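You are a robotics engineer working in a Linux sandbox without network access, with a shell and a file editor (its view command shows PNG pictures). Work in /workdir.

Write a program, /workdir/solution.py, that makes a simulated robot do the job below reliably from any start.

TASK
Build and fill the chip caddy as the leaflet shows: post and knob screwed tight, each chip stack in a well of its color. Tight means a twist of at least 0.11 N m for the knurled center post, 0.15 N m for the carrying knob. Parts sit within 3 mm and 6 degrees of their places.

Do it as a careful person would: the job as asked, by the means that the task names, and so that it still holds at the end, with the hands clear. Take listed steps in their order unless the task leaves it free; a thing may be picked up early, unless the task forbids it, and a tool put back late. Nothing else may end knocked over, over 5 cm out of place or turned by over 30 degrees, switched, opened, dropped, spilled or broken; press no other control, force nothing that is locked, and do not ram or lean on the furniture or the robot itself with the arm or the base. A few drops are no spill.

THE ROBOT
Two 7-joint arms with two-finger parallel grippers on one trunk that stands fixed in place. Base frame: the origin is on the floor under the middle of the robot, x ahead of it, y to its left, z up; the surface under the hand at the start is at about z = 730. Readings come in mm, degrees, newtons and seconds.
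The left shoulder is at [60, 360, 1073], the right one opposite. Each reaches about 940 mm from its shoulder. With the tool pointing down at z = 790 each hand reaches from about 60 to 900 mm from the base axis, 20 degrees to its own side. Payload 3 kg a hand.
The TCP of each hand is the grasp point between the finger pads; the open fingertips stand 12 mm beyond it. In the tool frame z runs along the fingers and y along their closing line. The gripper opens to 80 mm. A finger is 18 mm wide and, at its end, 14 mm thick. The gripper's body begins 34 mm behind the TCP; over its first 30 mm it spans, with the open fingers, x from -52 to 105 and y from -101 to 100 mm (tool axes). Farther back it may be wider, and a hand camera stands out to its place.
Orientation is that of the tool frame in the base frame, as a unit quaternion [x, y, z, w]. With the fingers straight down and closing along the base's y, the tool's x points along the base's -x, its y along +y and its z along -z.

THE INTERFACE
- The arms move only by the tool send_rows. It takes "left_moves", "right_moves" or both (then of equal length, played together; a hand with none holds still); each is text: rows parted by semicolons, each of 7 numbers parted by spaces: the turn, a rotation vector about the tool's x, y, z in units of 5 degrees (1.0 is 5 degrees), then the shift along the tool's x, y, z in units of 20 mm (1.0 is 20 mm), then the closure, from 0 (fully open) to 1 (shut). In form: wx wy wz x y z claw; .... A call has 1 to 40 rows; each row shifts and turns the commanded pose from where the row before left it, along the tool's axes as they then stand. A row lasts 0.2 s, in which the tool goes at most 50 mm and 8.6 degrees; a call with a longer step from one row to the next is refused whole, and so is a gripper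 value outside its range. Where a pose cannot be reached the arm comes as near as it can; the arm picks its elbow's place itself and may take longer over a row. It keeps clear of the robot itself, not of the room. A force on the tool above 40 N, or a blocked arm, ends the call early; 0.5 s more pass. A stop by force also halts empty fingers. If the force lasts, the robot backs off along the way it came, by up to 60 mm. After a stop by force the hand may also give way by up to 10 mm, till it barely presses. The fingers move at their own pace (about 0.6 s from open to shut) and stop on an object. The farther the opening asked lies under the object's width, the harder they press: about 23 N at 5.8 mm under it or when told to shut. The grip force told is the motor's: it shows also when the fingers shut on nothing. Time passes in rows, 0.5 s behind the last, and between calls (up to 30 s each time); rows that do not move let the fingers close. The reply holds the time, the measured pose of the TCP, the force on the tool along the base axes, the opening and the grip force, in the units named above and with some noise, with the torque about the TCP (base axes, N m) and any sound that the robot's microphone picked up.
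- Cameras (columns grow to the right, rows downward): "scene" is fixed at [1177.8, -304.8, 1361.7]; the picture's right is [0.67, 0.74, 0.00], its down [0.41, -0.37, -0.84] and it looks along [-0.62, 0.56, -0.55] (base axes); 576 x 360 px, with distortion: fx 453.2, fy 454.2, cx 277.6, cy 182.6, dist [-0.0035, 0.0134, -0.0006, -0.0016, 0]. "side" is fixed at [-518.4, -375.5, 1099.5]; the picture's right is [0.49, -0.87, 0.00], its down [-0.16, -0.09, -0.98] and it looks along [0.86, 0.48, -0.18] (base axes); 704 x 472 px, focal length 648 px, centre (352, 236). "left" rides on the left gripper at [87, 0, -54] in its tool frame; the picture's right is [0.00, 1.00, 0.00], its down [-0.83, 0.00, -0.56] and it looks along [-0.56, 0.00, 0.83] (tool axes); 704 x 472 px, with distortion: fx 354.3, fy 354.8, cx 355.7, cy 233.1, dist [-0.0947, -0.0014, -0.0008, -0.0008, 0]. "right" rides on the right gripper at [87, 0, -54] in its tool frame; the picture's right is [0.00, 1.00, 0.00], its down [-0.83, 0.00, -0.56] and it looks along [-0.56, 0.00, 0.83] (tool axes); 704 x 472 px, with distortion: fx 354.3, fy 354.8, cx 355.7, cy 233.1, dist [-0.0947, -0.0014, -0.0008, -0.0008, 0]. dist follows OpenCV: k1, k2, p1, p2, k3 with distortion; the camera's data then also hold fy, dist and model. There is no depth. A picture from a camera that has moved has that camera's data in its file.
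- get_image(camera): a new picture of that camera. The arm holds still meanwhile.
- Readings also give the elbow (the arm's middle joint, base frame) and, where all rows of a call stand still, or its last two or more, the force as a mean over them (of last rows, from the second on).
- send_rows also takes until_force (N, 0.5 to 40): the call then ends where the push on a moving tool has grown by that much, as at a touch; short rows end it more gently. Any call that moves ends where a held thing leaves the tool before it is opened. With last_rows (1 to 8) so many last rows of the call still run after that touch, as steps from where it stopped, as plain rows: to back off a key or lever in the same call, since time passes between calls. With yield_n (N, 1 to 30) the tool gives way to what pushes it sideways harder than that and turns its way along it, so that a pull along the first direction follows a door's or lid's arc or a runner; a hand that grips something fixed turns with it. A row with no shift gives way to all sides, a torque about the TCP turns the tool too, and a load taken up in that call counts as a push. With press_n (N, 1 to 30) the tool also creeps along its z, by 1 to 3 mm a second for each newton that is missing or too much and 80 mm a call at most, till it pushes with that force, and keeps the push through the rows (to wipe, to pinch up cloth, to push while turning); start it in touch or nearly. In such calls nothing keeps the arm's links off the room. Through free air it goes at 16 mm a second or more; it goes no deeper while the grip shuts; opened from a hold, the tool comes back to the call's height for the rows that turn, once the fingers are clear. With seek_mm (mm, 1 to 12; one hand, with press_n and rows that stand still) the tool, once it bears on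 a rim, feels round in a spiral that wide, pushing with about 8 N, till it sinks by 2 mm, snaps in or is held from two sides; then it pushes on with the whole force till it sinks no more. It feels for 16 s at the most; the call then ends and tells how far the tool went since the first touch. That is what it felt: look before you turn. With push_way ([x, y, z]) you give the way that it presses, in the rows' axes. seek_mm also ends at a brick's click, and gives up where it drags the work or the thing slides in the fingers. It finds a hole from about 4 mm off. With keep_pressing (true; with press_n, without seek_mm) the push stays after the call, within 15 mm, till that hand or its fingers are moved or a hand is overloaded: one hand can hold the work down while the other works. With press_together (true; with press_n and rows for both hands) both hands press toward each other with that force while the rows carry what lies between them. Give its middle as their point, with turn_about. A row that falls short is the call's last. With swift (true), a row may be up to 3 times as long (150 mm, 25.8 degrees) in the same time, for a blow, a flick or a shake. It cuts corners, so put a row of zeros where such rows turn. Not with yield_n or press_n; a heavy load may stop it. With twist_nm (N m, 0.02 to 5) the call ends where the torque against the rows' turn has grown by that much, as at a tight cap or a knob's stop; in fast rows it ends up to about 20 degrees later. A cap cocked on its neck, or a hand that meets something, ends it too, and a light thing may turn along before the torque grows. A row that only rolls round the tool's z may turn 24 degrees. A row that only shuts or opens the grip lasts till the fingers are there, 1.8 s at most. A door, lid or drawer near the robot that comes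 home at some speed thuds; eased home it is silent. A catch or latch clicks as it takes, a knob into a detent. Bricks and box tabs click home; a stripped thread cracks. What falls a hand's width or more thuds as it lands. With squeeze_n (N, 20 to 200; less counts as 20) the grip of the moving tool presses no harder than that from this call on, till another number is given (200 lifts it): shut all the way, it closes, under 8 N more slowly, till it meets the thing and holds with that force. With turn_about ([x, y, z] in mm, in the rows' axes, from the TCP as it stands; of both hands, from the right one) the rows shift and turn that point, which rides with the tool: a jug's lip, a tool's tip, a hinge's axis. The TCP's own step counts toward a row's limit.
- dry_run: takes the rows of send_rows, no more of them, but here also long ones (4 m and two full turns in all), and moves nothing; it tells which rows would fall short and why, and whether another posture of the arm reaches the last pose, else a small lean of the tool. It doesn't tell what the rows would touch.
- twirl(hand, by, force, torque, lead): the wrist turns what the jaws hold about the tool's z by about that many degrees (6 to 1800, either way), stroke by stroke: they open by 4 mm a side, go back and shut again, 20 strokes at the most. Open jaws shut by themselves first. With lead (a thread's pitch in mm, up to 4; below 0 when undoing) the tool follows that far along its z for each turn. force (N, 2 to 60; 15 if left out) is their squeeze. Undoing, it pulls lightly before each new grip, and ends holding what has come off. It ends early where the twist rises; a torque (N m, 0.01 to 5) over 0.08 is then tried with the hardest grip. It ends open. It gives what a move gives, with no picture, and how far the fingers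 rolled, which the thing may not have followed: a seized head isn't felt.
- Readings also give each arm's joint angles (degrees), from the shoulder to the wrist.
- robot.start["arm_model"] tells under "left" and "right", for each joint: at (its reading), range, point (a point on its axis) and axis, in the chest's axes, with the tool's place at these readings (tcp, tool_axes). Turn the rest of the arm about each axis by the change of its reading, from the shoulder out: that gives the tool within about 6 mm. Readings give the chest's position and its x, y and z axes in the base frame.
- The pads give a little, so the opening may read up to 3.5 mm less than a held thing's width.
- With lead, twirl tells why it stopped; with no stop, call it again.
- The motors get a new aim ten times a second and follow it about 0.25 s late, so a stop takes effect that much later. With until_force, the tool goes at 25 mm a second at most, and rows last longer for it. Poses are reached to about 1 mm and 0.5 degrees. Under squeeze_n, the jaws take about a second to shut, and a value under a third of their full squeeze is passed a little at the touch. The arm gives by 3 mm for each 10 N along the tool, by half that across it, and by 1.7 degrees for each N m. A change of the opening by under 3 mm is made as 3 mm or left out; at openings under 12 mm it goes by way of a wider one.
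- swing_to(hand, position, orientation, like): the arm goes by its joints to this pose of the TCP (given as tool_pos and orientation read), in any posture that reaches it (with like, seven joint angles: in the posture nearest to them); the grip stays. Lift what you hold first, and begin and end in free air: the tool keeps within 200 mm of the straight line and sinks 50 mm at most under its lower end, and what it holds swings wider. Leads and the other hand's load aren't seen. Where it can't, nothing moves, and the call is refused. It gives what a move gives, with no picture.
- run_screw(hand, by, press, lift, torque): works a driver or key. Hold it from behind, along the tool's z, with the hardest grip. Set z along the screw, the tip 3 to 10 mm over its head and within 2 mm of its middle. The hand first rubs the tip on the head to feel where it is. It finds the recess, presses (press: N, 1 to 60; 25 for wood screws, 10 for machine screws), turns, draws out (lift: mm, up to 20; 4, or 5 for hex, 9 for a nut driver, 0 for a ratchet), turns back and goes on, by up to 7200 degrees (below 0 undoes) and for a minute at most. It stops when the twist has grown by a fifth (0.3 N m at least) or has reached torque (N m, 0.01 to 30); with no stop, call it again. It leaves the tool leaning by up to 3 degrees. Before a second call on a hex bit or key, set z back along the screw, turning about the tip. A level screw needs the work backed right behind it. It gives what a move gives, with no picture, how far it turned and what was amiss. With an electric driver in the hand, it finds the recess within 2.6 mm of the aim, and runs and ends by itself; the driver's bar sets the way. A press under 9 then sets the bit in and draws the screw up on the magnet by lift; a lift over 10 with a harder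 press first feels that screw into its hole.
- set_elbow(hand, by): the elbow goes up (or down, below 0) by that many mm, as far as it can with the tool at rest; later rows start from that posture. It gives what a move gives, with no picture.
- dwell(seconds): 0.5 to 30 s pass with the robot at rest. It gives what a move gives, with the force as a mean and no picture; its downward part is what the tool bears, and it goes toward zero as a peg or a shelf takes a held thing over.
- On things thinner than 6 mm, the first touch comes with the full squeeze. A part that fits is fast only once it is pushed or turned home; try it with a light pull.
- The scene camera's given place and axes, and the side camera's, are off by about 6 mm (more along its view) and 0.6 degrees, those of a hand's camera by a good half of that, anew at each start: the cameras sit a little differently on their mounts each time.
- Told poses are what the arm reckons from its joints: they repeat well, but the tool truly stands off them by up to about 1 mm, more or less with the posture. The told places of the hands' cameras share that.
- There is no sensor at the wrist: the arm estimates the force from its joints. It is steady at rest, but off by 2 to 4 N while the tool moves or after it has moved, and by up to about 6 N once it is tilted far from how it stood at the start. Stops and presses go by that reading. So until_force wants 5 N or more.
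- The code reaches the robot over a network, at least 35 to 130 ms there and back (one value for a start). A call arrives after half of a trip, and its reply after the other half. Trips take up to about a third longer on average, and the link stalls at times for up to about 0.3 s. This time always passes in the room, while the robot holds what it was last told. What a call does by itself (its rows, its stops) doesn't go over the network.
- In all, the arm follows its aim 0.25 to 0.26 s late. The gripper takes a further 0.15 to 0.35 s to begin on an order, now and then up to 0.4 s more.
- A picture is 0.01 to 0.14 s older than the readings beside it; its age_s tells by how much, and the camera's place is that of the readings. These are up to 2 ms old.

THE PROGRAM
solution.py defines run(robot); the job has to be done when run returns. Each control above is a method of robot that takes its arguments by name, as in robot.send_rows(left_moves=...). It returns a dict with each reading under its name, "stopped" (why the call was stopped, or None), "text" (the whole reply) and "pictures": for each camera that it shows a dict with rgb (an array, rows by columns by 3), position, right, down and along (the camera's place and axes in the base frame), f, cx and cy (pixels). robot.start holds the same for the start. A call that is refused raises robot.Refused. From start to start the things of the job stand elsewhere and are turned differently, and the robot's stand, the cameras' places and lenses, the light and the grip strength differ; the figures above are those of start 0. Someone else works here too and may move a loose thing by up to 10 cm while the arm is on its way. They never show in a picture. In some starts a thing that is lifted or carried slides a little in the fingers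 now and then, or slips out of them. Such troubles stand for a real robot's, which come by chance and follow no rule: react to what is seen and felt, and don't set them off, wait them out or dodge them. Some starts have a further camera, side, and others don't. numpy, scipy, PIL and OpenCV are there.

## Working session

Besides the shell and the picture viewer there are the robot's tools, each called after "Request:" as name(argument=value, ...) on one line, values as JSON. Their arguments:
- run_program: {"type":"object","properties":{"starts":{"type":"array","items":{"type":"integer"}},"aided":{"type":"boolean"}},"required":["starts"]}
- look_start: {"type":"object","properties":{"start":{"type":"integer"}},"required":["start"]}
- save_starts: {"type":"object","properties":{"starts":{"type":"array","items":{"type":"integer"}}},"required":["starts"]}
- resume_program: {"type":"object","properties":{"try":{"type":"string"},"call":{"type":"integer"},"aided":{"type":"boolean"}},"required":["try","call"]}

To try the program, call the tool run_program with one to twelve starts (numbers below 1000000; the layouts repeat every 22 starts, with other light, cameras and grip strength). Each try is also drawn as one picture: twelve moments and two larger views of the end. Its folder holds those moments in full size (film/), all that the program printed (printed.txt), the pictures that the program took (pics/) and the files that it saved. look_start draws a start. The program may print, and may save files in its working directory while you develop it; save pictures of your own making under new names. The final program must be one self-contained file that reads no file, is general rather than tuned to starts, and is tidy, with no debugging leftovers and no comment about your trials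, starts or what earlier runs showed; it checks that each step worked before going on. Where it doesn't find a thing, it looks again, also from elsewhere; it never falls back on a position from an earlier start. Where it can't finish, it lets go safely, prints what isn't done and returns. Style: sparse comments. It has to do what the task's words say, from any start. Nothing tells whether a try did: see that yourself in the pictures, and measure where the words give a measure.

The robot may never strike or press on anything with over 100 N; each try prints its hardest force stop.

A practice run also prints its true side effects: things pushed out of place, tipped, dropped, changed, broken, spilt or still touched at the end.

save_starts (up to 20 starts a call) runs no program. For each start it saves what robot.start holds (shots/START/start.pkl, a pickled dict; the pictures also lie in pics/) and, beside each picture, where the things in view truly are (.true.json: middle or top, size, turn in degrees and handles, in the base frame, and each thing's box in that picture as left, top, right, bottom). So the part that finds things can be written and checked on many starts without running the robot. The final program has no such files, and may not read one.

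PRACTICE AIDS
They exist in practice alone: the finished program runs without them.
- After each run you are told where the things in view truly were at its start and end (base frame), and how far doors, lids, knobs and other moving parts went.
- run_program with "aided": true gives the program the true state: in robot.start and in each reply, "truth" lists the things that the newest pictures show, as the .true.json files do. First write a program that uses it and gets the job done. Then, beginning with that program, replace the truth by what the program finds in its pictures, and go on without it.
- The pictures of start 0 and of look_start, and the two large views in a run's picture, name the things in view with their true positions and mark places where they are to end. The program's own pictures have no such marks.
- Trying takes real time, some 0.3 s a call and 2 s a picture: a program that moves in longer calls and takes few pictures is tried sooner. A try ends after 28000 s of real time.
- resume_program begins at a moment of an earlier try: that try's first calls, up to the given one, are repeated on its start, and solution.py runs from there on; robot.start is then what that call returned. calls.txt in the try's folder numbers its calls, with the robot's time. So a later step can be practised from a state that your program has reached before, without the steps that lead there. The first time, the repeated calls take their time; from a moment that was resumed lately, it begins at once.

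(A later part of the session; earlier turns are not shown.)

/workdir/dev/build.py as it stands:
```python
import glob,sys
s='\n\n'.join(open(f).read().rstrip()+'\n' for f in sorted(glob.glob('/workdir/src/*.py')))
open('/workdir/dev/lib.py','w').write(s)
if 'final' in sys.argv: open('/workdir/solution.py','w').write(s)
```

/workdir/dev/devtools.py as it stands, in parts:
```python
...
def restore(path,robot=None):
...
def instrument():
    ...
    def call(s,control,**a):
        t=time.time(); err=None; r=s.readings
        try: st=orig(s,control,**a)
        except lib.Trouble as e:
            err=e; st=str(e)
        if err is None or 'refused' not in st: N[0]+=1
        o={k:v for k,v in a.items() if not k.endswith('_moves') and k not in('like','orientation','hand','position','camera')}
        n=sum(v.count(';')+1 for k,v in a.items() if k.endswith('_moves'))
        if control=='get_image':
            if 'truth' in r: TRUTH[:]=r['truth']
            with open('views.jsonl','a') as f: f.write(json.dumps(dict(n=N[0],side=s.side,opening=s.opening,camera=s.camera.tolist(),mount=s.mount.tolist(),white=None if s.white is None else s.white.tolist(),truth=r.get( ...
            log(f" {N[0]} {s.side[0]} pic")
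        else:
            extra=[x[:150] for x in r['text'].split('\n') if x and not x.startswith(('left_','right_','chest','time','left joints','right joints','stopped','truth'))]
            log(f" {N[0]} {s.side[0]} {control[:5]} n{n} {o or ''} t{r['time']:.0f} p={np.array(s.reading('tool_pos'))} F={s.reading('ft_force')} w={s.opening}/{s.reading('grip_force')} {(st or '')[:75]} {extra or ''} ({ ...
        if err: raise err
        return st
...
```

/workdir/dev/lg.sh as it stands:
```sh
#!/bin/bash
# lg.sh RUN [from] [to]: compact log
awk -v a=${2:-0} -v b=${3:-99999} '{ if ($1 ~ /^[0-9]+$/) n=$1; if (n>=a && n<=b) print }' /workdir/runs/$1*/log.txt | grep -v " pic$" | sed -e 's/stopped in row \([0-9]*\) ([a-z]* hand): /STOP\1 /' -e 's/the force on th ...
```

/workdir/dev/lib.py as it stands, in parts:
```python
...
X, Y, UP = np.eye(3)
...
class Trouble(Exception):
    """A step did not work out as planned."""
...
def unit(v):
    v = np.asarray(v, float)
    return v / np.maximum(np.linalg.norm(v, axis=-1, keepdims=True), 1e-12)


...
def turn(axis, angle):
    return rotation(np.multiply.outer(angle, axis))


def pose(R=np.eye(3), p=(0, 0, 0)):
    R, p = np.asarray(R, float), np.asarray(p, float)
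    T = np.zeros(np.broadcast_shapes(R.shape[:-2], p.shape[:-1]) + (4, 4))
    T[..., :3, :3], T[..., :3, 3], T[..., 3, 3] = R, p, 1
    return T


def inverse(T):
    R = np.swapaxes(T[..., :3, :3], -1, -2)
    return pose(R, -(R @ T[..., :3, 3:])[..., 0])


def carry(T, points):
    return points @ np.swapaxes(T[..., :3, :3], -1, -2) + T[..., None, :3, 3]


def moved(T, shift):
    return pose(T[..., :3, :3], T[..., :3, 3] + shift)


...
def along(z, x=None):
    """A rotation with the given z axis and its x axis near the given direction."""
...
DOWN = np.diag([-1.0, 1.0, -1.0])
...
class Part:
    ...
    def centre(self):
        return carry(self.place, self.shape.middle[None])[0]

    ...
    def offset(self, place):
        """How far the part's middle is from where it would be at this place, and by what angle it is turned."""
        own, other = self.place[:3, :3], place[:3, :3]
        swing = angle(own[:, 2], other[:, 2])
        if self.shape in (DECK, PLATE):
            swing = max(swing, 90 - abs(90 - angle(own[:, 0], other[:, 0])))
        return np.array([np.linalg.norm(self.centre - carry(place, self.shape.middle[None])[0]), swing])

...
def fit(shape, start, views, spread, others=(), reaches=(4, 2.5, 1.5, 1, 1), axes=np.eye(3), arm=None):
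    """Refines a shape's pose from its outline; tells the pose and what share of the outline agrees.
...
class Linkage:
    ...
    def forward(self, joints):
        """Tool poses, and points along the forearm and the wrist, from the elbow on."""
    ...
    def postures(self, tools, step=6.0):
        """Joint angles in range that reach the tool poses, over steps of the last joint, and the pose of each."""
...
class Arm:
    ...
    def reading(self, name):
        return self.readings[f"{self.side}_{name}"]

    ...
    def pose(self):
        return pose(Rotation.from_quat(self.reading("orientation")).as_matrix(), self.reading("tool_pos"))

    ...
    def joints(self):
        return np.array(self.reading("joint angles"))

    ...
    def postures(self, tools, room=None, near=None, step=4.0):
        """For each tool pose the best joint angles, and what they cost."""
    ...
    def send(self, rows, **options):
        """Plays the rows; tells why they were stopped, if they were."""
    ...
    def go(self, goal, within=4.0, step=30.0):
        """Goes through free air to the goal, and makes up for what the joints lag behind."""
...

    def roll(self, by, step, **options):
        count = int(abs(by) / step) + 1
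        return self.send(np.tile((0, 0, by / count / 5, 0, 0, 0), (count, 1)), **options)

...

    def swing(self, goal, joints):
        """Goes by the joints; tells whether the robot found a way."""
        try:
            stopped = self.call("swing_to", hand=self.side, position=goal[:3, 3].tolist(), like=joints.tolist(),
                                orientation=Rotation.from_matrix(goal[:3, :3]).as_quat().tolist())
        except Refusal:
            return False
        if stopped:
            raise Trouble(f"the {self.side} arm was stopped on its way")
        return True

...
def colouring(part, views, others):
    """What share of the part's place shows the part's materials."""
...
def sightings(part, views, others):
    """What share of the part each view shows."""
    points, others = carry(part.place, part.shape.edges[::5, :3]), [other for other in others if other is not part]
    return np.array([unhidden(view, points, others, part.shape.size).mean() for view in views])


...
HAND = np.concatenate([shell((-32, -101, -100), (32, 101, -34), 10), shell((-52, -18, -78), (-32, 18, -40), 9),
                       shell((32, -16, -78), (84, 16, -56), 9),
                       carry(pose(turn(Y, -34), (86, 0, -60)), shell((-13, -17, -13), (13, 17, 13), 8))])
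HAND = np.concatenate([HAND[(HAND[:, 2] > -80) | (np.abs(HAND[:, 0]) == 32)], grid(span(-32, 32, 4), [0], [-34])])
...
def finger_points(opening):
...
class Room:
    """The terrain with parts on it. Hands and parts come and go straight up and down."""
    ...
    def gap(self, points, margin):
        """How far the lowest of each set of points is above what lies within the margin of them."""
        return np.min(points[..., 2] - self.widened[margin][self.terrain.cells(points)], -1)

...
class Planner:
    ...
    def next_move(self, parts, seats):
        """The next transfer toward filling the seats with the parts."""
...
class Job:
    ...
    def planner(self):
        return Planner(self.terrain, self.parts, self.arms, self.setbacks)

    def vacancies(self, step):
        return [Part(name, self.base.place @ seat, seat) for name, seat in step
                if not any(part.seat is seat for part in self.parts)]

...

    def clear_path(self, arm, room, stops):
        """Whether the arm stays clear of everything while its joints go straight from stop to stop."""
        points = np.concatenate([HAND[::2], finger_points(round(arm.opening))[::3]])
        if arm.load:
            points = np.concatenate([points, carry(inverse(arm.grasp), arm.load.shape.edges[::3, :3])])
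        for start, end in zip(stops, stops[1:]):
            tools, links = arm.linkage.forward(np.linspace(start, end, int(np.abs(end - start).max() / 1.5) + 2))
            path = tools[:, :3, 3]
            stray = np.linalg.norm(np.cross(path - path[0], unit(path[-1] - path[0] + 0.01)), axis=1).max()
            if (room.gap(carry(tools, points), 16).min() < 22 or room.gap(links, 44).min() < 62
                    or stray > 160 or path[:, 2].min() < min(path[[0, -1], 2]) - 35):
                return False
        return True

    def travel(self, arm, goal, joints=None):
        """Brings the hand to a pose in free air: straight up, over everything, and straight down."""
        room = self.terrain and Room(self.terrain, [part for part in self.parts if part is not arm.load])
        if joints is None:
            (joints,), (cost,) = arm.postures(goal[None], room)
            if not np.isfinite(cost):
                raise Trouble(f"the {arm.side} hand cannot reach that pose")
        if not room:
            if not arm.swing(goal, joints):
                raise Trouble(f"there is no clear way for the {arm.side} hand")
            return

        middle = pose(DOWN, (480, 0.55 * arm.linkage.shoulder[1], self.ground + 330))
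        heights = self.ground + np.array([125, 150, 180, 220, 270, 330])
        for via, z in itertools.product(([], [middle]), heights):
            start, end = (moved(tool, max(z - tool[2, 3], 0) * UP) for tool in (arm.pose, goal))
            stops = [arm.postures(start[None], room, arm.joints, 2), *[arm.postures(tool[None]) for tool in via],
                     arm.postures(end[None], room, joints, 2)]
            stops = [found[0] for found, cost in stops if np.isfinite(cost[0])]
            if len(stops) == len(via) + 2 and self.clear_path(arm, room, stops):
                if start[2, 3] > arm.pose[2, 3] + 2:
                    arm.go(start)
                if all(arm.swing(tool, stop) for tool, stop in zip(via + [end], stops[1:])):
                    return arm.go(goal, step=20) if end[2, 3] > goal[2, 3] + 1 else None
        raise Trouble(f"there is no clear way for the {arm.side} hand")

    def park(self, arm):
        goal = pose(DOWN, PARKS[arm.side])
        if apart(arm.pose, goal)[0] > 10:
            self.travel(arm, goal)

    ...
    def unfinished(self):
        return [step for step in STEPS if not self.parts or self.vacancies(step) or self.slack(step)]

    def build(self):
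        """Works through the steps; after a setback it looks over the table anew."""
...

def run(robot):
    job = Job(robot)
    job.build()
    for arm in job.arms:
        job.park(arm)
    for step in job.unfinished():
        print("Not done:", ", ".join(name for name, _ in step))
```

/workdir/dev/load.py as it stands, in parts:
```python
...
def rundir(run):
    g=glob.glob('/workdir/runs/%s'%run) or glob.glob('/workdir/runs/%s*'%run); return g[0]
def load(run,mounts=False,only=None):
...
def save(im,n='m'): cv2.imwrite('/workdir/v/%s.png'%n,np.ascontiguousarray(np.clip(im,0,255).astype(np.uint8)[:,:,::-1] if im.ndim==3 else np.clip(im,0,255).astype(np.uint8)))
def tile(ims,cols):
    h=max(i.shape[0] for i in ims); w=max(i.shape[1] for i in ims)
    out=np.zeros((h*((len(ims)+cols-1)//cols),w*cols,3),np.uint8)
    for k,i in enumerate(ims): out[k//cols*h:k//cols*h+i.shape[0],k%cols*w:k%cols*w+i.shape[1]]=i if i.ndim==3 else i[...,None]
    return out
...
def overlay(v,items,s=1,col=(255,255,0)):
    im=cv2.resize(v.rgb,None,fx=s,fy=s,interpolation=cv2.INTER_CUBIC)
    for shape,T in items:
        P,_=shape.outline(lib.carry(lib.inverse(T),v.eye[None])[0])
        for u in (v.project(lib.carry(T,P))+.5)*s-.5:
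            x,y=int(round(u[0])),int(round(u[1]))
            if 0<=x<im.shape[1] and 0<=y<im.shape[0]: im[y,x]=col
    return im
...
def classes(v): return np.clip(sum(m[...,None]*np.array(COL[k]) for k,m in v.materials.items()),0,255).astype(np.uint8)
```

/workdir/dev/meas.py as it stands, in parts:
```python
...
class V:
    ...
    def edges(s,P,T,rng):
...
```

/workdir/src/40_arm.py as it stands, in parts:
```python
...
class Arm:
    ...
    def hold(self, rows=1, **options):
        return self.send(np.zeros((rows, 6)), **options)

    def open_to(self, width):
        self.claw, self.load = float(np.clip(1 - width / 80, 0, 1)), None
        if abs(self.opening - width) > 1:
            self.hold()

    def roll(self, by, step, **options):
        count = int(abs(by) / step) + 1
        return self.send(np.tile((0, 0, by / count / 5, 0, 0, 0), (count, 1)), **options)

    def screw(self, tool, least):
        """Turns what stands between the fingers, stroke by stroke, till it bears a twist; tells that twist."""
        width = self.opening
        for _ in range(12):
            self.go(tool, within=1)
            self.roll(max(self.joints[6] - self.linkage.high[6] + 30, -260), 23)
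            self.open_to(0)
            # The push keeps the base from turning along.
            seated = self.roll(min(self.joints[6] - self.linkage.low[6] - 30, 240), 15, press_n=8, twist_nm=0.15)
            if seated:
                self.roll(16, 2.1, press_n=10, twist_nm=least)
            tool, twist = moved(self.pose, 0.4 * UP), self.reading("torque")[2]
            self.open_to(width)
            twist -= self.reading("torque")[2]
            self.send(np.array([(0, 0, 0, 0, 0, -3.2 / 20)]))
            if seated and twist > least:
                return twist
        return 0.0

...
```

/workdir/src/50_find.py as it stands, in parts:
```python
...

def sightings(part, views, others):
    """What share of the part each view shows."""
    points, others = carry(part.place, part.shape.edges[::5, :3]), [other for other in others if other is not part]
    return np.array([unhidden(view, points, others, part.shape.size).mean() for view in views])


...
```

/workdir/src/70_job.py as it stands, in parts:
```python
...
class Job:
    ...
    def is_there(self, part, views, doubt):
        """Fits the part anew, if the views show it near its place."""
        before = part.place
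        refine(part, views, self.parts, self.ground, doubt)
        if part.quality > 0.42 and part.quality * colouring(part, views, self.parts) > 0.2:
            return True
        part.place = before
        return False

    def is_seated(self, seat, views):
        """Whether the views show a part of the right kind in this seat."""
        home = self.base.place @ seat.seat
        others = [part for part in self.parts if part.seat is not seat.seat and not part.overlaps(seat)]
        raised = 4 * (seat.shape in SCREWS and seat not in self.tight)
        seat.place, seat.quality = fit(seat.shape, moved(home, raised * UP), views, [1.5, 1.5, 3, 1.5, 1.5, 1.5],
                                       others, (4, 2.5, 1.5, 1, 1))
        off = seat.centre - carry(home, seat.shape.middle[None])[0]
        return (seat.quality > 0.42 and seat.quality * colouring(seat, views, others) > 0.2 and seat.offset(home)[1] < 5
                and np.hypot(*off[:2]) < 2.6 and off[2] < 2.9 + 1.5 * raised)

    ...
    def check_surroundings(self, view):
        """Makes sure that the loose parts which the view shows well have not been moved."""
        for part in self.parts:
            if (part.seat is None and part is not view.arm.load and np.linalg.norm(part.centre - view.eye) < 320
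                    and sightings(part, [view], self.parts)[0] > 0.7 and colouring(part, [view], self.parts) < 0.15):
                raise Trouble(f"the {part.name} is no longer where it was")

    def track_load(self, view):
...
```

```bash
cd /workdir; cat > dev/t_sur.py <<'E'
from load import *
from lib import *
import devtools as D
run,ck,n=sys.argv[1],sys.argv[2],int(sys.argv[3])
job=D.restore(rundir(run)+'/ck%s.pkl'%ck)
(v,),_=load(run,mounts=True,only=[n]); m={m['n']:m for m in map(json.loads,open(rundir(run)+'/views.jsonl'))}[n]
v.arm.mount=np.array(m['mount']); v.arm.white=np.array(m['white'])
for p in job.parts:
    s=sightings(p,[v],job.parts)[0]
    if s>.3: print(p.name,p.centre.round(),'d%.0f s%.2f col%.2f'%(np.linalg.norm(p.centre-v.eye),s,colouring(p,[v],job.parts)),'q%.2f'%fit(p.shape,p.place,[v],[1,1,1,1,1,1],[o for o in job.parts if o is not p],(2.5,1.5,1))[1])
save(tile([overlay(v,[(p.shape,p.place) for p in job.parts if sightings(p,[v],job.parts)[0]>.3]),classes(v)],2))
E
cd dev; python3 t_sur.py 020 305 309
```

```text
red stack [824. 198. 782.] d181 s0.50 col0.67 q0.68
green stack [856.  95. 782.] d184 s0.88 col0.74 q0.63
blue stack [751. 198. 782.] d167 s0.69 col0.58 q0.76
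white stack [751. 126. 782.] d151 s1.00 col0.05 q0.96
knob [669.  78. 757.] d201 s0.76 col0.70 q0.71
pillar [743.  81. 766.] d174 s1.00 col0.86 q0.72
pillar [642. 176. 777.] d199 s0.83 col0.84 q0.73
pillar [779.   6. 757.] d215 s1.00 col0.90 q0.84
```

View /workdir/v/m.png

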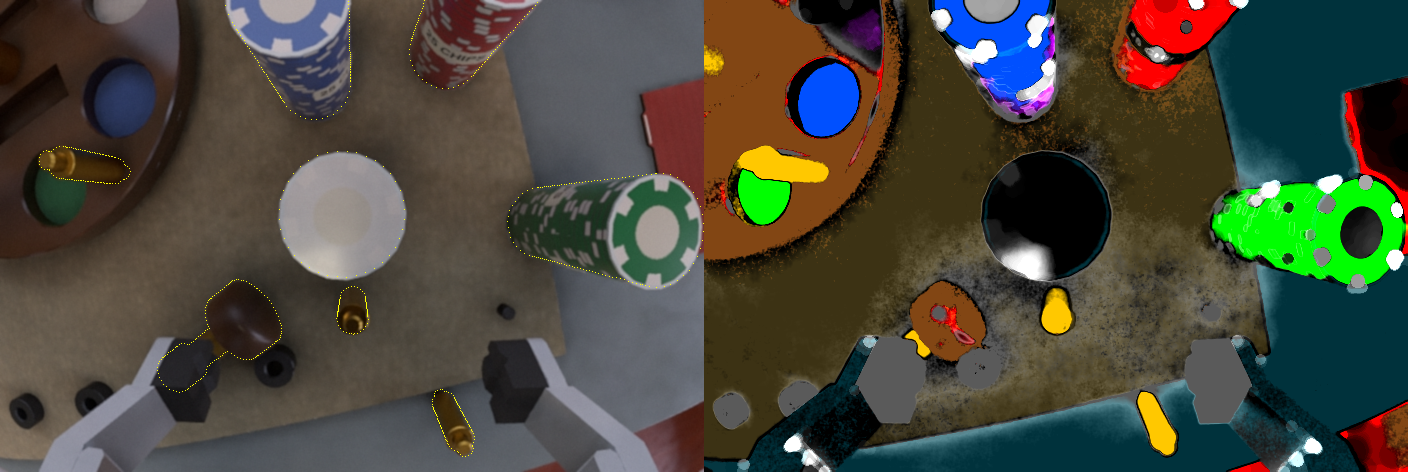

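```bash
cd /workdir; python3 - <<'E'
p='/workdir/src/70_job.py'; s=open(p).read()
s=s.replace("if part.quality > 0.42 and part.quality * colouring(part, views, self.parts) > 0.2:\n            return True","if is_shown(part, views, self.parts):\n            return True")
s=s.replace("return (seat.quality > 0.42 and seat.quality * colouring(seat, views, others) > 0.2 and seat.offset(home)[1] < 5","return (is_shown(seat, views, others) and seat.offset(home)[1] < 5")
s=s.replace('''                    and sightings(part, [view], self.parts)[0] > 0.7 and colouring(part, [view], self.parts) < 0.15):
''','''                    and sightings(part, [view], self.parts)[0] > 0.7 and colouring(part, [view], self.parts) < 0.15
                    and fit(part.shape, part.place, [view], [1.5] * 6, set(self.parts) - {part})[1] < 0.5):
''')
open(p,'w').write(s)
p='/workdir/src/50_find.py'; s=open(p).read()
s=s.replace('''def sightings(''','''def is_shown(part, views, others):
    """Whether the part's last fit is borne out, by its outline alone or with its colours."""
    return part.quality > 0.72 or part.quality > 0.42 and part.quality * colouring(part, views, others) > 0.2


def sightings(''')
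open(p,'w').write(s)
p='/workdir/src/40_arm.py'; s=open(p).read()
s=s.replace('''    def open_to(self, width):
        self.claw, self.load = float(np.clip(1 - width / 80, 0, 1)), None
        if abs(self.opening - width) > 1:
            self.hold()
''','''    def open_to(self, width, **options):
        self.claw, self.load = float(np.clip(1 - width / 80, 0, 1)), None
        if abs(self.opening - width) > 1:
            self.hold(**options)
''')
s=s.replace('''            self.open_to(0)
            # The push keeps the base from turning along.
''','''            # A light grip slips before the thread comes to harm; the push keeps the base from turning along.
            self.open_to(0, squeeze_n=22)
''')
s=s.replace("self.roll(16, 2.1, press_n=10, twist_nm=least)","self.hold(2, press_n=10)\n                self.roll(20, 2.1, press_n=10)")
s=s.replace("            self.open_to(width)\n","            self.open_to(width, squeeze_n=200)\n")
open(p,'w').write(s)
E
sed -n '/def screw/,/return 0.0/p' src/40_arm.py
```

```text
    def screw(self, tool, least):
        """Turns what stands between the fingers, stroke by stroke, till it bears a twist; tells that twist."""
        width = self.opening
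        for _ in range(12):
            self.go(tool, within=1)
            self.roll(max(self.joints[6] - self.linkage.high[6] + 30, -260), 23)
            # A light grip slips before the thread comes to harm; the push keeps the base from turning along.
            self.open_to(0, squeeze_n=22)
            seated = self.roll(min(self.joints[6] - self.linkage.low[6] - 30, 240), 15, press_n=8, twist_nm=0.15)
            if seated:
                self.hold(2, press_n=10)
                self.roll(20, 2.1, press_n=10)
            tool, twist = moved(self.pose, 0.4 * UP), self.reading("torque")[2]
            self.open_to(width, squeeze_n=200)
            twist -= self.reading("torque")[2]
            self.send(np.array([(0, 0, 0, 0, 0, -3.2 / 20)]))
            if seated and twist > least:
                return twist
        return 0.0
```

```bash
cd /workdir; python3 - <<'E'
p='/workdir/src/40_arm.py'; s=open(p).read()
a=s.index("    def roll("); b=s.index("    def swing(")
s=s[:a]+'''    def roll(self, by, step, spare=35, **options):
        """Turns about the tool's axis, as far as that keeps the wrist so many degrees from its end."""
        linkage = self.linkage
        end = linkage.high if by * linkage.axis[6] @ linkage.home[:3, 2] > 0 else linkage.low
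        size = np.clip(abs(end[6] - self.joints[6]) - spare, 0, abs(by))
        count = int(size / step) + 1
        return self.send(np.tile((0, 0, np.sign(by) * size / count / 5, 0, 0, 0), (count, 1)), **options)

    def screw(self, tool, least):
        """Turns what stands between the fingers, stroke by stroke, till it bears a twist; tells that twist."""
        width = self.opening
        for _ in range(12):
            self.go(tool, within=1)
            self.roll(-250, 23)
            # A light grip slips before the thread comes to harm; the push keeps the base from turning along.
            self.open_to(0, squeeze_n=22)
            seated = self.roll(240, 15.1, press_n=8, twist_nm=0.15)
            if seated:
                self.roll(20, 2.1, 12, press_n=10)
            tool, twist = moved(self.pose, 0.4 * UP), self.reading("torque")[2]
            self.open_to(width, squeeze_n=200)
            twist -= self.reading("torque")[2]
            self.send(np.array([(0, 0, 0, 0, 0, -3.2 / 20)]))
            if seated and twist > least:
                return twist
        return 0.0

'''+s[b:]
open(p,'w').write(s)
p='/workdir/dev/devtools.py'; s=open(p).read()
s=s.replace("F={s.reading('ft_force')} w=","F={s.reading('ft_force')} {'Tz=%s '%s.reading('torque')[2] if 'press_n' in a or 'squeeze_n' in a else ''}w=")
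open(p,'w').write(s)
E
python3 dev/build.py
cat > dev/res.sh <<'E'
#!/bin/bash
# res.sh RUN CK [maxset] [stopexpr]: solution.py resumes from that checkpoint
d=$(ls -d /workdir/runs/$1*)
cat > /workdir/solution.py <<F
import sys; sys.path.insert(0,'/workdir/dev')
import lib, devtools as D
from lib import *
def run(robot):
    D.instrument(); D.STOP=lambda s,step: ${4:-False}
    job=D.restore('$d/ck$2.pkl',robot); D.MAXSET[0]=job.setbacks+${3:-1}
    try: job.finish()
    except D.Stop: print('stopped')
F
cd /workdir; python3 dev/build.py
E
chmod +x dev/res.sh
python3 - <<'E'
p='/workdir/src/70_job.py'; s=open(p).read()
a=s.index("def run(robot):")
s=s[:a].rstrip()+'''

    def finish(self):
        self.build()
        for arm in self.arms:
            self.park(arm)
        for step in self.unfinished():
            print("Not done:", ", ".join(name for name, _ in step))


def run(robot):
    Job(robot).finish()
'''
open(p,'w').write(s)
E
dev/res.sh 020 305 1
```

```text
(no output)
```

Request:
resume_program(try="020_start22", call=305)

```text
start 22: the program ran to its end; ended at 684 s after 154 calls; force stops 0; side effects: cc deck0 is still touched; picture: runs/021_start22/film.png
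truly, at the start (base frame, mm): caddy base middle [588.0, 255.0, 755.0], turned 0.0 degrees; brass pillar middle [779.0, 6.0, 755.0], turned 14.0 degrees; brass pillar middle [650.0, 22.0, 764.0], turned 4.0 degrees; brass pillar middle [740.0, 20.0, 764.0], turned -178.0 degrees; brass pillar middle [743.0, 82.0, 764.0], turned 49.0 degrees; guide plate middle [370.0, 127.0, 751.0], turned 0.0 degrees; white chip stack middle [852.0, 267.0, 780.0], turned -54.0 degrees; red chip stack middle [751.0, 343.0, 780.0], turned 47.0 degrees; green chip stack middle [855.0, 96.0, 780.0], turned 84.0 degrees; blue chip stack middle [751.0, 199.0, 780.0], turned 141.0 degrees; white chip stack middle [751.0, 127.0, 780.0], turned -172.0 degrees; red chip stack middle [824.0, 199.0, 780.0], turned -125.0 degrees; green chip stack middle [751.0, 271.0, 780.0], turned -78.0 degrees; blue chip stack middle [857.0, 367.0, 780.0], turned -3.0 degrees; purple card deck middle [295.0, 358.0, 783.0], turned 157.0 degrees; purple card deck middle [411.0, 320.0, 783.0], turned 0.0 degrees
truly, at the end (base frame, mm): caddy base middle [587.0, 255.0, 755.0], turned 13.0 degrees; brass pillar middle [509.0, 201.0, 778.0], turned -150.0 degrees; brass pillar middle [665.0, 310.0, 778.0], turned -155.0 degrees; brass pillar middle [641.0, 177.0, 778.0], turned -126.0 degrees; brass pillar middle [533.0, 333.0, 778.0], turned -133.0 degrees; guide plate middle [587.0, 255.0, 808.0], turned -167.0 degrees; white chip stack middle [852.0, 267.0, 780.0], turned -54.0 degrees; red chip stack middle [751.0, 343.0, 780.0], turned 47.0 degrees; green chip stack middle [855.0, 96.0, 780.0], turned 84.0 degrees; blue chip stack middle [751.0, 199.0, 780.0], turned 141.0 degrees; white chip stack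 middle [751.0, 127.0, 780.0], turned -172.0 degrees; red chip stack middle [824.0, 199.0, 780.0], turned -125.0 degrees; green chip stack middle [751.0, 271.0, 780.0], turned -78.0 degrees; blue chip stack middle [857.0, 367.0, 780.0], turned -3.0 degrees; purple card deck middle [296.0, 358.0, 819.0], turned 157.0 degrees; purple card deck middle [580.0, 284.0, 795.0], turned 13.0 degrees
Setback: the plate is no longer where it was.
Setback: there is no clear way for the left hand.
stopped
```

```bash
cd /workdir; W=190 dev/lg.sh 021 | grep -v "^ [0-9]* . \(swing\|n[0-9]* t\)" | head -90
```

```text
CHECKPOINT 305 clock 612
TAKE pillar [743.3 81.3 765.6] tilt0 left cost3.2 lean30 h30 tilts 30/30 -> seat [532.3 331.5 777.1]
 there pillar True q0.72 col0.85 c=[743. 81.1 765.6] tilt0.0 moved=[-0.3 -0.2 0. ] 0.0deg err=[ 0. 0.9 -1.6]
 311 l n20 U t461 p=[742.7 78.8 771.1] F=[-0.8, -0.9, -1.4] w=23.2/0.0 (5s)
 load pillar True q0.83 col0.92 c=[742.8 81.7 799.8] tilt0.9 moved=[ 0.1 -0.1 -0.5] 0.9deg err=[ 0.2 0.3 -35.8]
 load pillar True q0.74 col0.52 c=[532. 330.6 806.1] tilt1.7 moved=[-0.5 0.4 -0.4] 0.4deg err=[ 211. -248.6 -42.1]
 caddy base True q0.69 col0.54 c=[587. 253.9 755.9] tilt0.0 moved=[-0. 0.1 -0.2] 0.0deg err=[ 0. 1.1 -0.9]
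 320 l n11 U t473 p=[533.3 333.7 785.1] F=[1.1, -0.4, 1.9] w=13.5/20.8 STOP9 touch (5s)
 LOWER True off=[-0.2 -0.3 1.8]
 caddy base True q0.70 col0.52 c=[587. 254.2 756. ] tilt0.0 moved=[0. 0.3 0.1] 0.0deg err=[-0. 0.8 -1. ]
 seated pillar True q0.71 col0.76 c=[532.9 332.1 777.4] tilt0.6 moved=[0.5 0.2 0.5] 0.6deg err=[ 210.1 -250.1 -13.4]
CHECKPOINT 324 clock 661
TAKE pillar [779. 5.7 756.6] tilt0 left cost3.4 lean15 h30 tilts 15/15 -> seat [509.3 199.6 777. ]
 there pillar True q0.81 col0.84 c=[779. 5.4 756.6] tilt0.0 moved=[ 0. -0.3 0. ] 0.0deg err=[-0. 0.6 -1.6]
 330 l n20 U t490 p=[777.6 4.5 763.4] F=[0.3, -1.9, 1.5] w=23.2/0.1 (4s)
 load pillar True q0.87 col0.92 c=[778.7 5.9 790.3] tilt2.0 moved=[-0.6 0.2 -1.1] 2.0deg err=[ 0.3 0.1 -35.3]
 load pillar True q0.82 col0.88 c=[508.9 199.6 804.7] tilt1.6 moved=[ 0.1 0.5 -0.1] 0.4deg err=[ 141.1 -177.6 -40.7]
 caddy base True q0.71 col0.34 c=[587.9 254.4 755.8] tilt0.0 moved=[ 0.9 0.2 -0.2] 0.0deg err=[-0.9 0.6 -0.8]
 340 l n10 U t503 p=[511.2 200.7 793.4] F=[0.4, -0.9, 2.4] w=13.5/21.1 STOP5 touch (4s)
 341 l n9 U t504 p=[511.2 200.8 793.4] F=[-0.3, -0.9, 1.1] w=13.5/21.1 STOP3 touch (4s)
 344 l n10 U t507 p=[511.3 200.5 793. ] F=[0.5, 1.0, 1.2] w=13.5/20.7 STOP4 touch (4s)
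 345 l n8 U t508 p=[511.2 200.6 793. ] F=[-0.3, 0.6, 0.4] w=13.5/21.2 STOP3 touch (4s)
 347 l n10 U t510 p=[512.4 202.4 794.6] F=[1.5, -1.1, -1.0] w=13.5/20.9 STOP3 touch (2s)
 348 l n9 U t511 p=[512.4 202.5 794.6] F=[1.3, -1.2, -0.6] w=13.5/20.9 STOP3 touch (2s)
 350 l n11 U t513 p=[511. 201.1 793.5] F=[1.2, 0.0, 1.4] w=13.5/21.0 STOP4 touch (4s)
 351 l n9 U t515 p=[510.8 201.4 793.7] F=[1.0, -0.8, 2.0] w=13.5/21.3 STOP3 touch (4s)
 354 l n10 U t518 p=[510.3 200.5 787.1] F=[0.6, -2.8, 0.4] w=13.5/21.0 STOP7 touch (6s)
 LOWER True off=[-1. -1. 2.7]
 caddy base True q0.68 col0.24 c=[587.4 254.5 755.6] tilt0.0 moved=[-0.5 0.1 -0.1] 0.0deg err=[-0.4 0.5 -0.6]
 seated pillar True q0.68 col0.89 c=[509.6 200.1 776.3] tilt0.5 moved=[ 0. -0. -0.4] 0.5deg err=[ 140.4 -178.1 -12.3]
CHECKPOINT 358 clock 752
TAKE plate [370.5 126.6 752. ] tilt0 left cost2.2 lean0 h16 tilts 0/0 -> seat [587.4 254.5 806.1]
 there plate True q0.71 col0.60 c=[368.8 133. 752.1] tilt0.0 moved=[-1.7 6.3 0.1] 0.0deg err=[ 1.2 -6. -1.1]
CHECKPOINT 361 clock 759
TAKE plate [368.8 133. 752.1] tilt0 left cost1.9 lean0 h16 tilts 0/0 -> seat [587.4 254.5 806.1]
 there plate False q0.03 col0.47 c=[368.8 133. 752.1] tilt0.0 moved=[0. 0. 0.] 0.0deg err=[ 1.2 -6. -1.1]
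 there plate False q0.02 col0.52 c=[368.8 133. 752.1] tilt0.0 moved=[0. 0. 0.] 0.0deg err=[ 1.2 -6. -1.1]
TROUBLE the plate is no longer where it was ['advance', 'take', 'reach_for']
 there plate False q0.02 col0.47 c=[368.8 133. 752.1] tilt0.0 moved=[0. 0. 0.] 0.0deg err=[ 1.2 -6. -1.1]
 seated plate False q0.11 col0.10 c=[586.5 254.3 806.5] tilt1.4 moved=[-0.7 0.1 -0.5] 1.4deg err=[-216.5 -127.3 -55.5]
CHECKPOINT 414 clock 883
TAKE plate [359.8 181.2 752.1] tilt0 left cost2.5 lean0 h16 tilts 0/0 -> seat [587.2 254.1 807. ]
 there plate True q0.65 col0.71 c=[359.7 180.7 752. ] tilt0.0 moved=[-0. -0.4 -0. ] 0.1deg err=[ 10.3 -53.7 -1. ]
 420 l n20 U t616 p=[360.2 180.8 759.8] F=[-0.3, -0.9, 0.2] w=31.6/0.0 (7s)
 load plate True q0.74 col0.80 c=[359. 180.1 785.8] tilt0.0 moved=[-0.3 -0.4 -0.7] 0.1deg err=[ 11. -53.1 -34.8]
 load plate True q0.70 col0.73 c=[587.4 255.3 860.4] tilt0.3 moved=[ 0.2 0.4 -0.3] 0.2deg err=[-217.4 -128.3 -109.4]
 caddy base True q0.68 col0.43 c=[586.8 253.9 755.9] tilt0.0 moved=[-0.4 -0.2 -0.6] 0.0deg err=[ 0.2 1.1 -0.9]
 429 l n27 U t632 p=[587.3 253.6 816.6] F=[0.1, 1.0, 0.7] w=23.8/20.7 STOP26 touch (15s)
 LOWER True off=[0.6 0.5 1.9]
 caddy plate True q0.63 col0.75 c=[587.3 254.5 808.8] tilt0.2 moved=[-0.1 0. 0.4] 0.0deg err=[-217.3 -127.5 -57.8]
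 seated plate True q0.62 col0.75 c=[587.3 254.5 808.9] tilt0.1 moved=[0.5 0.6 2. ] 0.1deg err=[-217.3 -127.5 -57.9]
CHECKPOINT 433 clock 977
TAKE deck [411.8 319.8 784.6] tilt0 left cost1.9 lean0 h80 tilts 15/15 -> seat [580.4 282.9 796. ]
 there deck True q0.65 col0.78 c=[411.9 319.6 784.6] tilt0.0 moved=[ 0. -0.2 0. ] 0.2deg err=[-0.9 0.4 -1.6]
 439 l n20 U t649 p=[411.9 320.3 822.1] F=[0.1, -2.0, 0.4] w=68.0/0.0 (6s)
 load deck True q0.82 col0.67 c=[411. 320.2 818.1] tilt0.0 moved=[-0.3 0.2 -1.7] 0.2deg err=[ 0. -0.2 -35.1]
 load deck True q0.87 col0.74 c=[580.4 283.7 864.1] tilt0.4 moved=[ 0.2 0.6 -0.1] 0.4deg err=[-169.4 36.3 -81.1]
 caddy plate True q0.66 col0.64 c=[587.6 254.6 808.5] tilt0.1 moved=[ 0.3 0.1 -0.4] 0.0deg err=[-217.6 -127.6 -57.5]
 448 l n36 U t665 p=[580.5 283.8 833.9] F=[-1.3, -0.2, 4.6] w=57.8/21.1 (25s)
 LOWER True off=[-0.2 -0.3 -1. ]
 caddy plate True q0.64 col0.66 c=[587.5 254.5 808.8] tilt0.1 moved=[-0.1 -0.1 0.2] 0.0deg err=[-217.5 -127.5 -57.8]
 seated deck True q0.87 col0.74 c=[580.7 283.3 796. ] tilt0.1 moved=[0.1 0.3 0.2] 0.4deg err=[-169.7 36.7 -13. ]
CHECKPOINT 452 clock 1058
TAKE deck [296.3 358.1 784.6] tilt0 left cost3.7 lean0 h80 tilts 0/0 -> seat [593.3 224.9 795.9]
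 there deck True q0.75 col0.86 c=[295.8 358.3 784.6] tilt0.0 moved=[-0.5 0.2 -0. ] 1.2deg err=[-0.8 -0.3 -1.6]
 456 l n20 U t681 p=[296.3 357.7 823. ] F=[-1.3, -0.6, 1.3] w=67.8/0.0 (7s)
 load deck True q0.88 col0.69 c=[295.4 357.3 818.6] tilt0.1 moved=[-0.3 -0.9 -1.4] 0.1deg err=[ -0.4 0.7 -35.6]
TROUBLE there is no clear way for the left hand ['advance', 'put', 'travel']
```

```bash
cd /workdir; W=220 dev/lg.sh 021 452 999 | tail -22; cat > dev/t_trav.py <<'E'
from load import *
from lib import *
import devtools as D
job=D.restore(rundir('021')+'/ck452.pkl')
step=job.unfinished()[0]; seats=job.vacancies(step)
t=job.planner.next_move([p for p in job.parts if p.seat is None and p.name=='deck'],seats)
arm=t.arm; print(t.pick_joints,t.put_joints)
room=Room(job.terrain,[p for p in job.parts if p is not t.part])
arm.load,arm.grasp=t.part,t.grasp
arm.readings['left_grip_width']=58
for z in job.ground+np.array([125,150,180,220,270,330]):
    s,e=(moved(x,max(z-x[2,3],0)*UP) for x in(moved(t.pick,35*UP),moved(t.put,68*UP)))
    a,b=arm.postures(s[None],room,t.pick_joints,2),arm.postures(e[None],room,t.put_joints,2)
    print(z,a,b)
    tools,links=arm.linkage.forward(np.linspace(a[0][0],b[0][0],60))
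    pts=np.concatenate([HAND[::2],finger_points(58)[::3],carry(inverse(arm.grasp),arm.load.shape.edges[::3,:3])])
    path=tools[:,:3,3]; print('  gap',room.gap(carry(tools,pts),16).min(),room.gap(links,44).min(),'stray',np.linalg.norm(np.cross(path-path[0],unit(path[-1]-path[0])),axis=1).max(),'sink',path[:,2].min()-z)
E
cd dev; python3 t_trav.py
```

```text
 caddy plate True q0.64 col0.66 c=[587.5 254.5 808.8] tilt0.1 moved=[-0.1 -0.1 0.2] 0.0deg err=[-217.5 -127.5 -57.8]
 seated deck True q0.87 col0.74 c=[580.7 283.3 796. ] tilt0.1 moved=[0.1 0.3 0.2] 0.4deg err=[-169.7 36.7 -13. ]
CHECKPOINT 452 clock 1058
TAKE deck [296.3 358.1 784.6] tilt0 left cost3.7 lean0 h80 tilts 0/0 -> seat [593.3 224.9 795.9]
 453 l swing n0 t675 p=[296. 358.4 893.3] F=[-0.6, -2.2, 1.5] w=79.9/0.1 (10s)
 there deck True q0.75 col0.86 c=[295.8 358.3 784.6] tilt0.0 moved=[-0.5 0.2 -0. ] 1.2deg err=[-0.8 -0.3 -1.6]
 455 l n1 t676 p=[296.1 358.3 893.8] F=[0.0, -0.5, 0.8] w=67.8/0.0 (2s)
 456 l n20 U t681 p=[296.3 357.7 823. ] F=[-1.3, -0.6, 1.3] w=67.8/0.0 (7s)
 457 l n1 t682 p=[296.2 357.7 823. ] F=[-1.3, -0.6, 1.1] w=57.8/20.8 (6s)
 458 l n4 t684 p=[296. 357.7 858.4] F=[0.0, -1.1, -2.1] w=57.8/20.3 (4s)
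 load deck True q0.88 col0.69 c=[295.4 357.3 818.6] tilt0.1 moved=[-0.3 -0.9 -1.4] 0.1deg err=[ -0.4 0.7 -35.6]
TROUBLE there is no clear way for the left hand ['advance', 'put', 'travel']
[-124.3  -15.9  111.9  158.9 -134.7  -21.    11. ] [ 59.5  31.9 -43.9 125.1  37.6  36.9  91. ]
856.1048995779238 (array([[-100.1,  -18.9,   87.8,  158.7, -137.7,  -28.7,   15. ]]), array([4.4])) (array([[ 66.8,  23.9, -53.1, 125.9,  28.4,  42.9,  97. ]]), array([1.1]))
  gap -40.83016341267103 192.75803958567485 stray 98.33097969173566 sink 2.49900681090503
881.1048995779238 (array([[ -87.4,  -16.3,   77.1,  156.8, -148. ,  -30.9,   27. ]]), array([5.9])) (array([[ 66.8,  23.9, -53.1, 125.9,  28.4,  42.9,  97. ]]), array([1.1]))
  gap -38.91342947396436 194.3041585657577 stray 81.29323655359494 sink -0.003323648112882438
911.1048995779238 (array([[0., 0., 0., 0., 0., 0., 0.]]), array([inf])) (array([[ 69. ,  23.6, -55.5, 125.7,  28.4,  44. ,  97. ]]), array([1.3]))
  gap -2.9293153397172773 220.5960279725109 stray 495.895995628385 sink 0.009836443071208123
951.1048995779238 (array([[0., 0., 0., 0., 0., 0., 0.]]), array([inf])) (array([[ 73.6,  18.8, -60.9, 125. ,  22.3,  47.8, 101. ]]), array([2.]))
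  gap 37.06839059597337 260.5937351470054 stray 477.6505098903513 sink 0.007543617068563435
1001.1048995779238 (array([[-133. ,   81. ,  131.8,  172. ,  -47.5,   86.4,  -73. ]]), array([14.])) (array([[ 78.4,  11.7, -66. , 123. ,  13.4,  52.9, 107. ]]), array([3.]))
  gap -91.41249949390033 -43.01007370628895 stray 286.64613358673813 sink -279.81364592385717
1061.1048995779238 (array([[   6.1,  -63.2,   -5.1,  168.3,   -4.7,   74.9, -109. ]]), array([12.6])) (array([[ 97.6,  27.6, -91.8, 117.4,  30.2,  66.7,  95. ]]), array([4.2]))
  gap 61.03178050031909 262.59210427911216 stray 90.92318959174166 sink -90.90744412394076
```

```bash
cd /workdir; python3 - <<'E'
p='/workdir/src/70_job.py'; s=open(p).read()
a=s.index("    def clear_path("); b=s.index("    def park(")
s=s[:a]+'''    def travel(self, arm, goal, joints=None):
        """Brings the hand to a pose in free air: straight up, over everything, and straight down."""
        room = self.terrain and Room(self.terrain, [part for part in self.parts if part is not arm.load])
        if joints is None:
            (joints,), (cost,) = arm.postures(goal[None], room)
            if not np.isfinite(cost):
                raise Trouble(f"the {arm.side} hand cannot reach that pose")
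        if not room and arm.swing(goal, joints):
            return
        for attempt in range(4 if room else 0):
            route = Router(arm, room, self.ground, attempt).route(Stop(goal, joints))
            if route:
                if route[0].tool[2, 3] > arm.pose[2, 3] + 2:
                    arm.go(route[0].tool)
                if all(arm.swing(*stop) for stop in route[1:]):
                    return arm.go(goal, step=20) if route[-1].tool[2, 3] > goal[2, 3] + 1 else None
        raise Trouble(f"there is no clear way for the {arm.side} hand")

'''+s[b:]
open(p,'w').write(s)
open('/workdir/src/62_route.py','w').write('''# ---------------------------------------------------------------- ways through the air

Stop = namedtuple("Stop", "tool joints")


class Router:
    """Finds stops between which the arm's joints can go straight; each further attempt keeps higher."""

    def __init__(self, arm, room, ground, attempt):
        self.arm, self.room, self.ground, self.attempt = arm, room, ground, attempt
        self.points = np.concatenate([HAND[::2], finger_points(round(arm.opening))[::3]])
        if arm.load:
            self.points = np.concatenate([self.points, carry(inverse(arm.grasp), arm.load.shape.edges[::3, :3])])

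    def is_clear(self, start, end):
        count = int(np.abs(end.joints - start.joints).max() / 1.5) + 2
        tools, links = self.arm.linkage.forward(np.linspace(start.joints, end.joints, count))
        path = tools[:, :3, 3]
        stray = np.linalg.norm(np.cross(path - path[0], unit(path[-1] - path[0] + 0.01)), axis=1).max()
        return (stray < 160 and path[:, 2].min() > min(path[[0, -1], 2]) - 35 and self.room.gap(links, 44).min() > 62
                and self.room.gap(carry(tools, self.points), 16).min() > 22)

    def above(self, stop):
        """Stops straight above this one that need no other posture, the lowest first."""
        stops = [stop]
        for z in self.ground + np.array([125, 150, 180, 220, 270, 330]):
            if z > stop.tool[2, 3]:
                tool = moved(stop.tool, (z - stop.tool[2, 3]) * UP)
                (joints,), (cost,) = self.arm.postures(tool[None], self.room, stops[-1].joints, 2)
                if not np.isfinite(cost) or np.abs(joints - stops[-1].joints).max() > 40:
                    break
                stops.append(Stop(tool, joints))
        high = [stop for stop in stops if stop.tool[2, 3] > self.ground + 124 + 50 * self.attempt]
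        return high or stops[-1:]

    def waypoints(self, stop):
        """A few stops in open air that have a clear way to this one, the nearest first."""
        random = np.random.default_rng(self.attempt)
        places = random.uniform((330, 0, self.ground + 200), (640, 1.1, self.ground + 420), (120, 3))
        tools = pose(turn(UP, random.uniform(0, 360, 120)) @ DOWN, places * (1, self.arm.linkage.shoulder[1], 1))
        joints, cost = self.arm.postures(tools, self.room, stop.joints, 8)
        stops = (Stop(tools[k], joints[k]) for k in np.argsort(cost) if np.isfinite(cost[k]))
        return list(itertools.islice((other for other in stops if self.is_clear(stop, other)), 8))

    def route(self, goal):
        starts, ends = self.above(Stop(self.arm.pose, self.arm.joints)), self.above(goal)
        for k in range(max(len(starts), len(ends))):
            start, end = starts[min(k, len(starts) - 1)], ends[min(k, len(ends) - 1)]
            if self.is_clear(start, end):
                return [start, end]
        firsts, lasts = self.waypoints(start), self.waypoints(end)
        routes = ([[start, stop, end] for stop in firsts + lasts]
                  + [[start, first, last, end] for first in firsts for last in lasts])
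        routes.sort(key=lambda route: sum(np.abs(a.joints - b.joints).max() + 20 for a, b in zip(route, route[1:])))
        return next((route for route in routes if all(map(self.is_clear, route, route[1:]))), None)
''')
E
cat dev/build.py; python3 dev/build.py; cat > dev/t_trav.py <<'E'
from load import *
from lib import *
import devtools as D,time
job=D.restore(rundir('021')+'/ck452.pkl')
step=job.unfinished()[0]; seats=job.vacancies(step)
t=job.planner.next_move([p for p in job.parts if p.seat is None and p.name=='deck'],seats)
arm=t.arm; print(t.pick_joints,t.put_joints)
room=Room(job.terrain,[p for p in job.parts if p is not t.part])
arm.load,arm.grasp=t.part,t.grasp
tool=moved(t.pick,35*UP)
arm.readings.update({'left_grip_width':58,'left_tool_pos':tool[:3,3],'left_orientation':Rotation.from_matrix(tool[:3,:3]).as_quat(),'left_joint angles':arm.postures(tool[None],room,t.pick_joints,2)[0][0]})
for a in range(3):
    t0=time.time(); r=Router(arm,room,job.ground,a).route(Stop(moved(t.put,68*UP),t.put_joints))
    print(time.time()-t0)
    for s in r or []: print('  ',s.tool[:3,3],s.joints)
E
cd dev; python3 t_trav.py
```

```text
import glob,sys
s='\n\n'.join(open(f).read().rstrip()+'\n' for f in sorted(glob.glob('/workdir/src/*.py')))
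open('/workdir/dev/lib.py','w').write(s)
if 'final' in sys.argv: open('/workdir/solution.py','w').write(s)
[-124.3  -15.9  111.9  158.9 -134.7  -21.    11. ] [ 59.5  31.9 -43.9 125.1  37.6  36.9  91. ]
0.02881145477294922
   [296.3 358.1 881.1] [ -87.4  -16.3   77.1  156.8 -148.   -30.9   27. ]
   [ 593.3  224.9 1001.1] [ 82.1  13.8 -70.2 122.9  16.3  53.5 105. ]
0.024017333984375
   [296.3 358.1 881.1] [ -87.4  -16.3   77.1  156.8 -148.   -30.9   27. ]
   [ 593.3  224.9 1001.1] [ 82.1  13.8 -70.2 122.9  16.3  53.5 105. ]
0.018229961395263672
   [296.3 358.1 881.1] [ -87.4  -16.3   77.1  156.8 -148.   -30.9   27. ]
   [ 593.3  224.9 1001.1] [ 82.1  13.8 -70.2 122.9  16.3  53.5 105. ]
```

```bash
cd /workdir; python3 - <<'E'
p='/workdir/src/62_route.py'; s=open(p).read()
s=s.replace("each further attempt keeps higher.","each attempt tries other ones.")
s=s.replace("self.points), 16).min() > 22)","self.points), 16).min() > 22 - 4 * self.attempt)")
s=s.replace("            if self.is_clear(start, end):\n","            if self.attempt < 2 and self.is_clear(start, end):\n")
open(p,'w').write(s)
E
dev/res.sh 021 452 1
```

```text
(no output)
```

Request:
resume_program(try="021_start22", call=452)

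```text
start 22: the program ran to its end; ended at 744 s after 51 calls; force stops 0; side effects: none; picture: runs/022_start22/film.png
truly, at the start (base frame, mm): caddy base middle [588.0, 255.0, 755.0], turned 0.0 degrees; brass pillar middle [779.0, 6.0, 755.0], turned 14.0 degrees; brass pillar middle [650.0, 22.0, 764.0], turned 4.0 degrees; brass pillar middle [740.0, 20.0, 764.0], turned -178.0 degrees; brass pillar middle [743.0, 82.0, 764.0], turned 49.0 degrees; guide plate middle [370.0, 127.0, 751.0], turned 0.0 degrees; white chip stack middle [852.0, 267.0, 780.0], turned -54.0 degrees; red chip stack middle [751.0, 343.0, 780.0], turned 47.0 degrees; green chip stack middle [855.0, 96.0, 780.0], turned 84.0 degrees; blue chip stack middle [751.0, 199.0, 780.0], turned 141.0 degrees; white chip stack middle [751.0, 127.0, 780.0], turned -172.0 degrees; red chip stack middle [824.0, 199.0, 780.0], turned -125.0 degrees; green chip stack middle [751.0, 271.0, 780.0], turned -78.0 degrees; blue chip stack middle [857.0, 367.0, 780.0], turned -3.0 degrees; purple card deck middle [295.0, 358.0, 783.0], turned 157.0 degrees; purple card deck middle [411.0, 320.0, 783.0], turned 0.0 degrees
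truly, at the end (base frame, mm): caddy base middle [587.0, 255.0, 755.0], turned 13.0 degrees; brass pillar middle [509.0, 201.0, 778.0], turned -150.0 degrees; brass pillar middle [665.0, 310.0, 778.0], turned -155.0 degrees; brass pillar middle [641.0, 177.0, 778.0], turned -126.0 degrees; brass pillar middle [533.0, 333.0, 778.0], turned -133.0 degrees; guide plate middle [587.0, 255.0, 808.0], turned -167.0 degrees; white chip stack middle [852.0, 267.0, 780.0], turned -54.0 degrees; red chip stack middle [751.0, 343.0, 780.0], turned 47.0 degrees; green chip stack middle [855.0, 96.0, 780.0], turned 84.0 degrees; blue chip stack middle [751.0, 199.0, 780.0], turned 141.0 degrees; white chip stack middle [751.0, 127.0, 780.0], turned -172.0 degrees; red chip stack middle [824.0, 199.0, 780.0], turned -125.0 degrees; green chip stack middle [751.0, 271.0, 780.0], turned -78.0 degrees; blue chip stack middle [857.0, 367.0, 780.0], turned -3.0 degrees; purple card deck middle [295.0, 358.0, 783.0], turned 157.0 degrees; purple card deck middle [580.0, 284.0, 795.0], turned 13.0 degrees
Setback: there is no clear way for the left hand.
Setback: there is no clear way for the left hand.
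stopped
```

```bash
cd /workdir; W=170 dev/lg.sh 022 | grep -v "^ [0-9]* . \(swing\|n[0-9]* t\)" | sed 's/ err=.*//' | head -120
```

```text
CHECKPOINT 452 clock 427
TAKE deck [296.3 358.1 784.6] tilt0 left cost3.7 lean0 h80 tilts 0/0 -> seat [593.3 224.9 795.9]
TROUBLE there is no clear way for the left hand ['advance', 'take', 'reach_for', 'travel']
CHECKPOINT 502 clock 572
TAKE deck [295.7 358. 784.6] tilt0 left cost3.8 lean0 h80 tilts 0/0 -> seat [593.6 225.2 796. ]
TROUBLE there is no clear way for the left hand ['advance', 'take', 'reach_for', 'travel']
```

```bash
cd /workdir; W=230 dev/lg.sh 022 | head -12;  cat > dev/t_trav.py <<'E'
from load import *
from lib import *
import devtools as D,time
job=D.restore(rundir('021')+'/ck452.pkl')
step=job.unfinished()[0]; seats=job.vacancies(step)
t=job.planner.next_move([p for p in job.parts if p.seat is None and p.name=='deck'],seats)
arm=t.arm; print(t.pick_joints,t.put_joints,arm.joints)
room=Room(job.terrain,job.parts)
for a in range(4):
    R=Router(arm,room,job.ground,a); g=Stop(moved(t.pick,70*UP),t.pick_joints)
    t0=time.time(); r=R.route(g)
    print(time.time()-t0,len(R.above(g)),len(R.waypoints(g)))
    for s in r or []: print('  ',s.tool[:3,3],s.joints)
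E
cd dev; python3 t_trav.py
```

```text
CHECKPOINT 452 clock 427
TAKE deck [296.3 358.1 784.6] tilt0 left cost3.7 lean0 h80 tilts 0/0 -> seat [593.3 224.9 795.9]
TROUBLE there is no clear way for the left hand ['advance', 'take', 'reach_for', 'travel']
 453 l n2 t671 p=[581. 283.7 931.4] F=[0.9, -0.4, 0.0] w=79.9/0.0 (3s)
 454 l swing n0 t674 p=[ 374.9 329.9 1061.5] F=[3.1, -2.1, -1.6] w=79.9/0.0 (4s)
 456 l swing n0 t675 p=[ 375. 199.6 1061.8] F=[0.8, 0.1, 0.6] w=79.9/0.0 (2s)
 458 l swing n0 t676 p=[ 374.5 69.5 1061.5] F=[0.2, 1.3, -2.5] w=79.9/0.1 (2s)
 460 l swing n0 t678 p=[ 544.9 -20.5 1061.7] F=[-0.4, 0.0, -1.3] w=79.9/0.0 (3s)
 462 l swing n0 t680 p=[ 545. 100. 1061.8] F=[0.3, -0.8, -0.4] w=79.9/0.1 (2s)
 464 l swing n0 t682 p=[ 544.6 220.2 1061.5] F=[1.2, -1.4, 0.5] w=79.9/0.1 (3s)
 466 l swing n0 t684 p=[ 545.1 339.6 1061.8] F=[1.3, -1.6, -0.6] w=79.9/0.0 (3s)
 468 l swing n0 t686 p=[ 705.2 329.9 1061.6] F=[-0.2, -1.0, 0.3] w=79.9/0.1 (4s)
[-124.3  -15.9  111.9  158.9 -134.7  -21.    11. ] [ 59.5  31.9 -43.9 125.1  37.6  36.9  91. ] [  8.9  10.3  -2.4 134.4  26.7  33.3  87.1]
0.2485964298248291 1 0
0.23578858375549316 1 0
0.22753143310546875 1 0
0.22046589851379395 1 0
```

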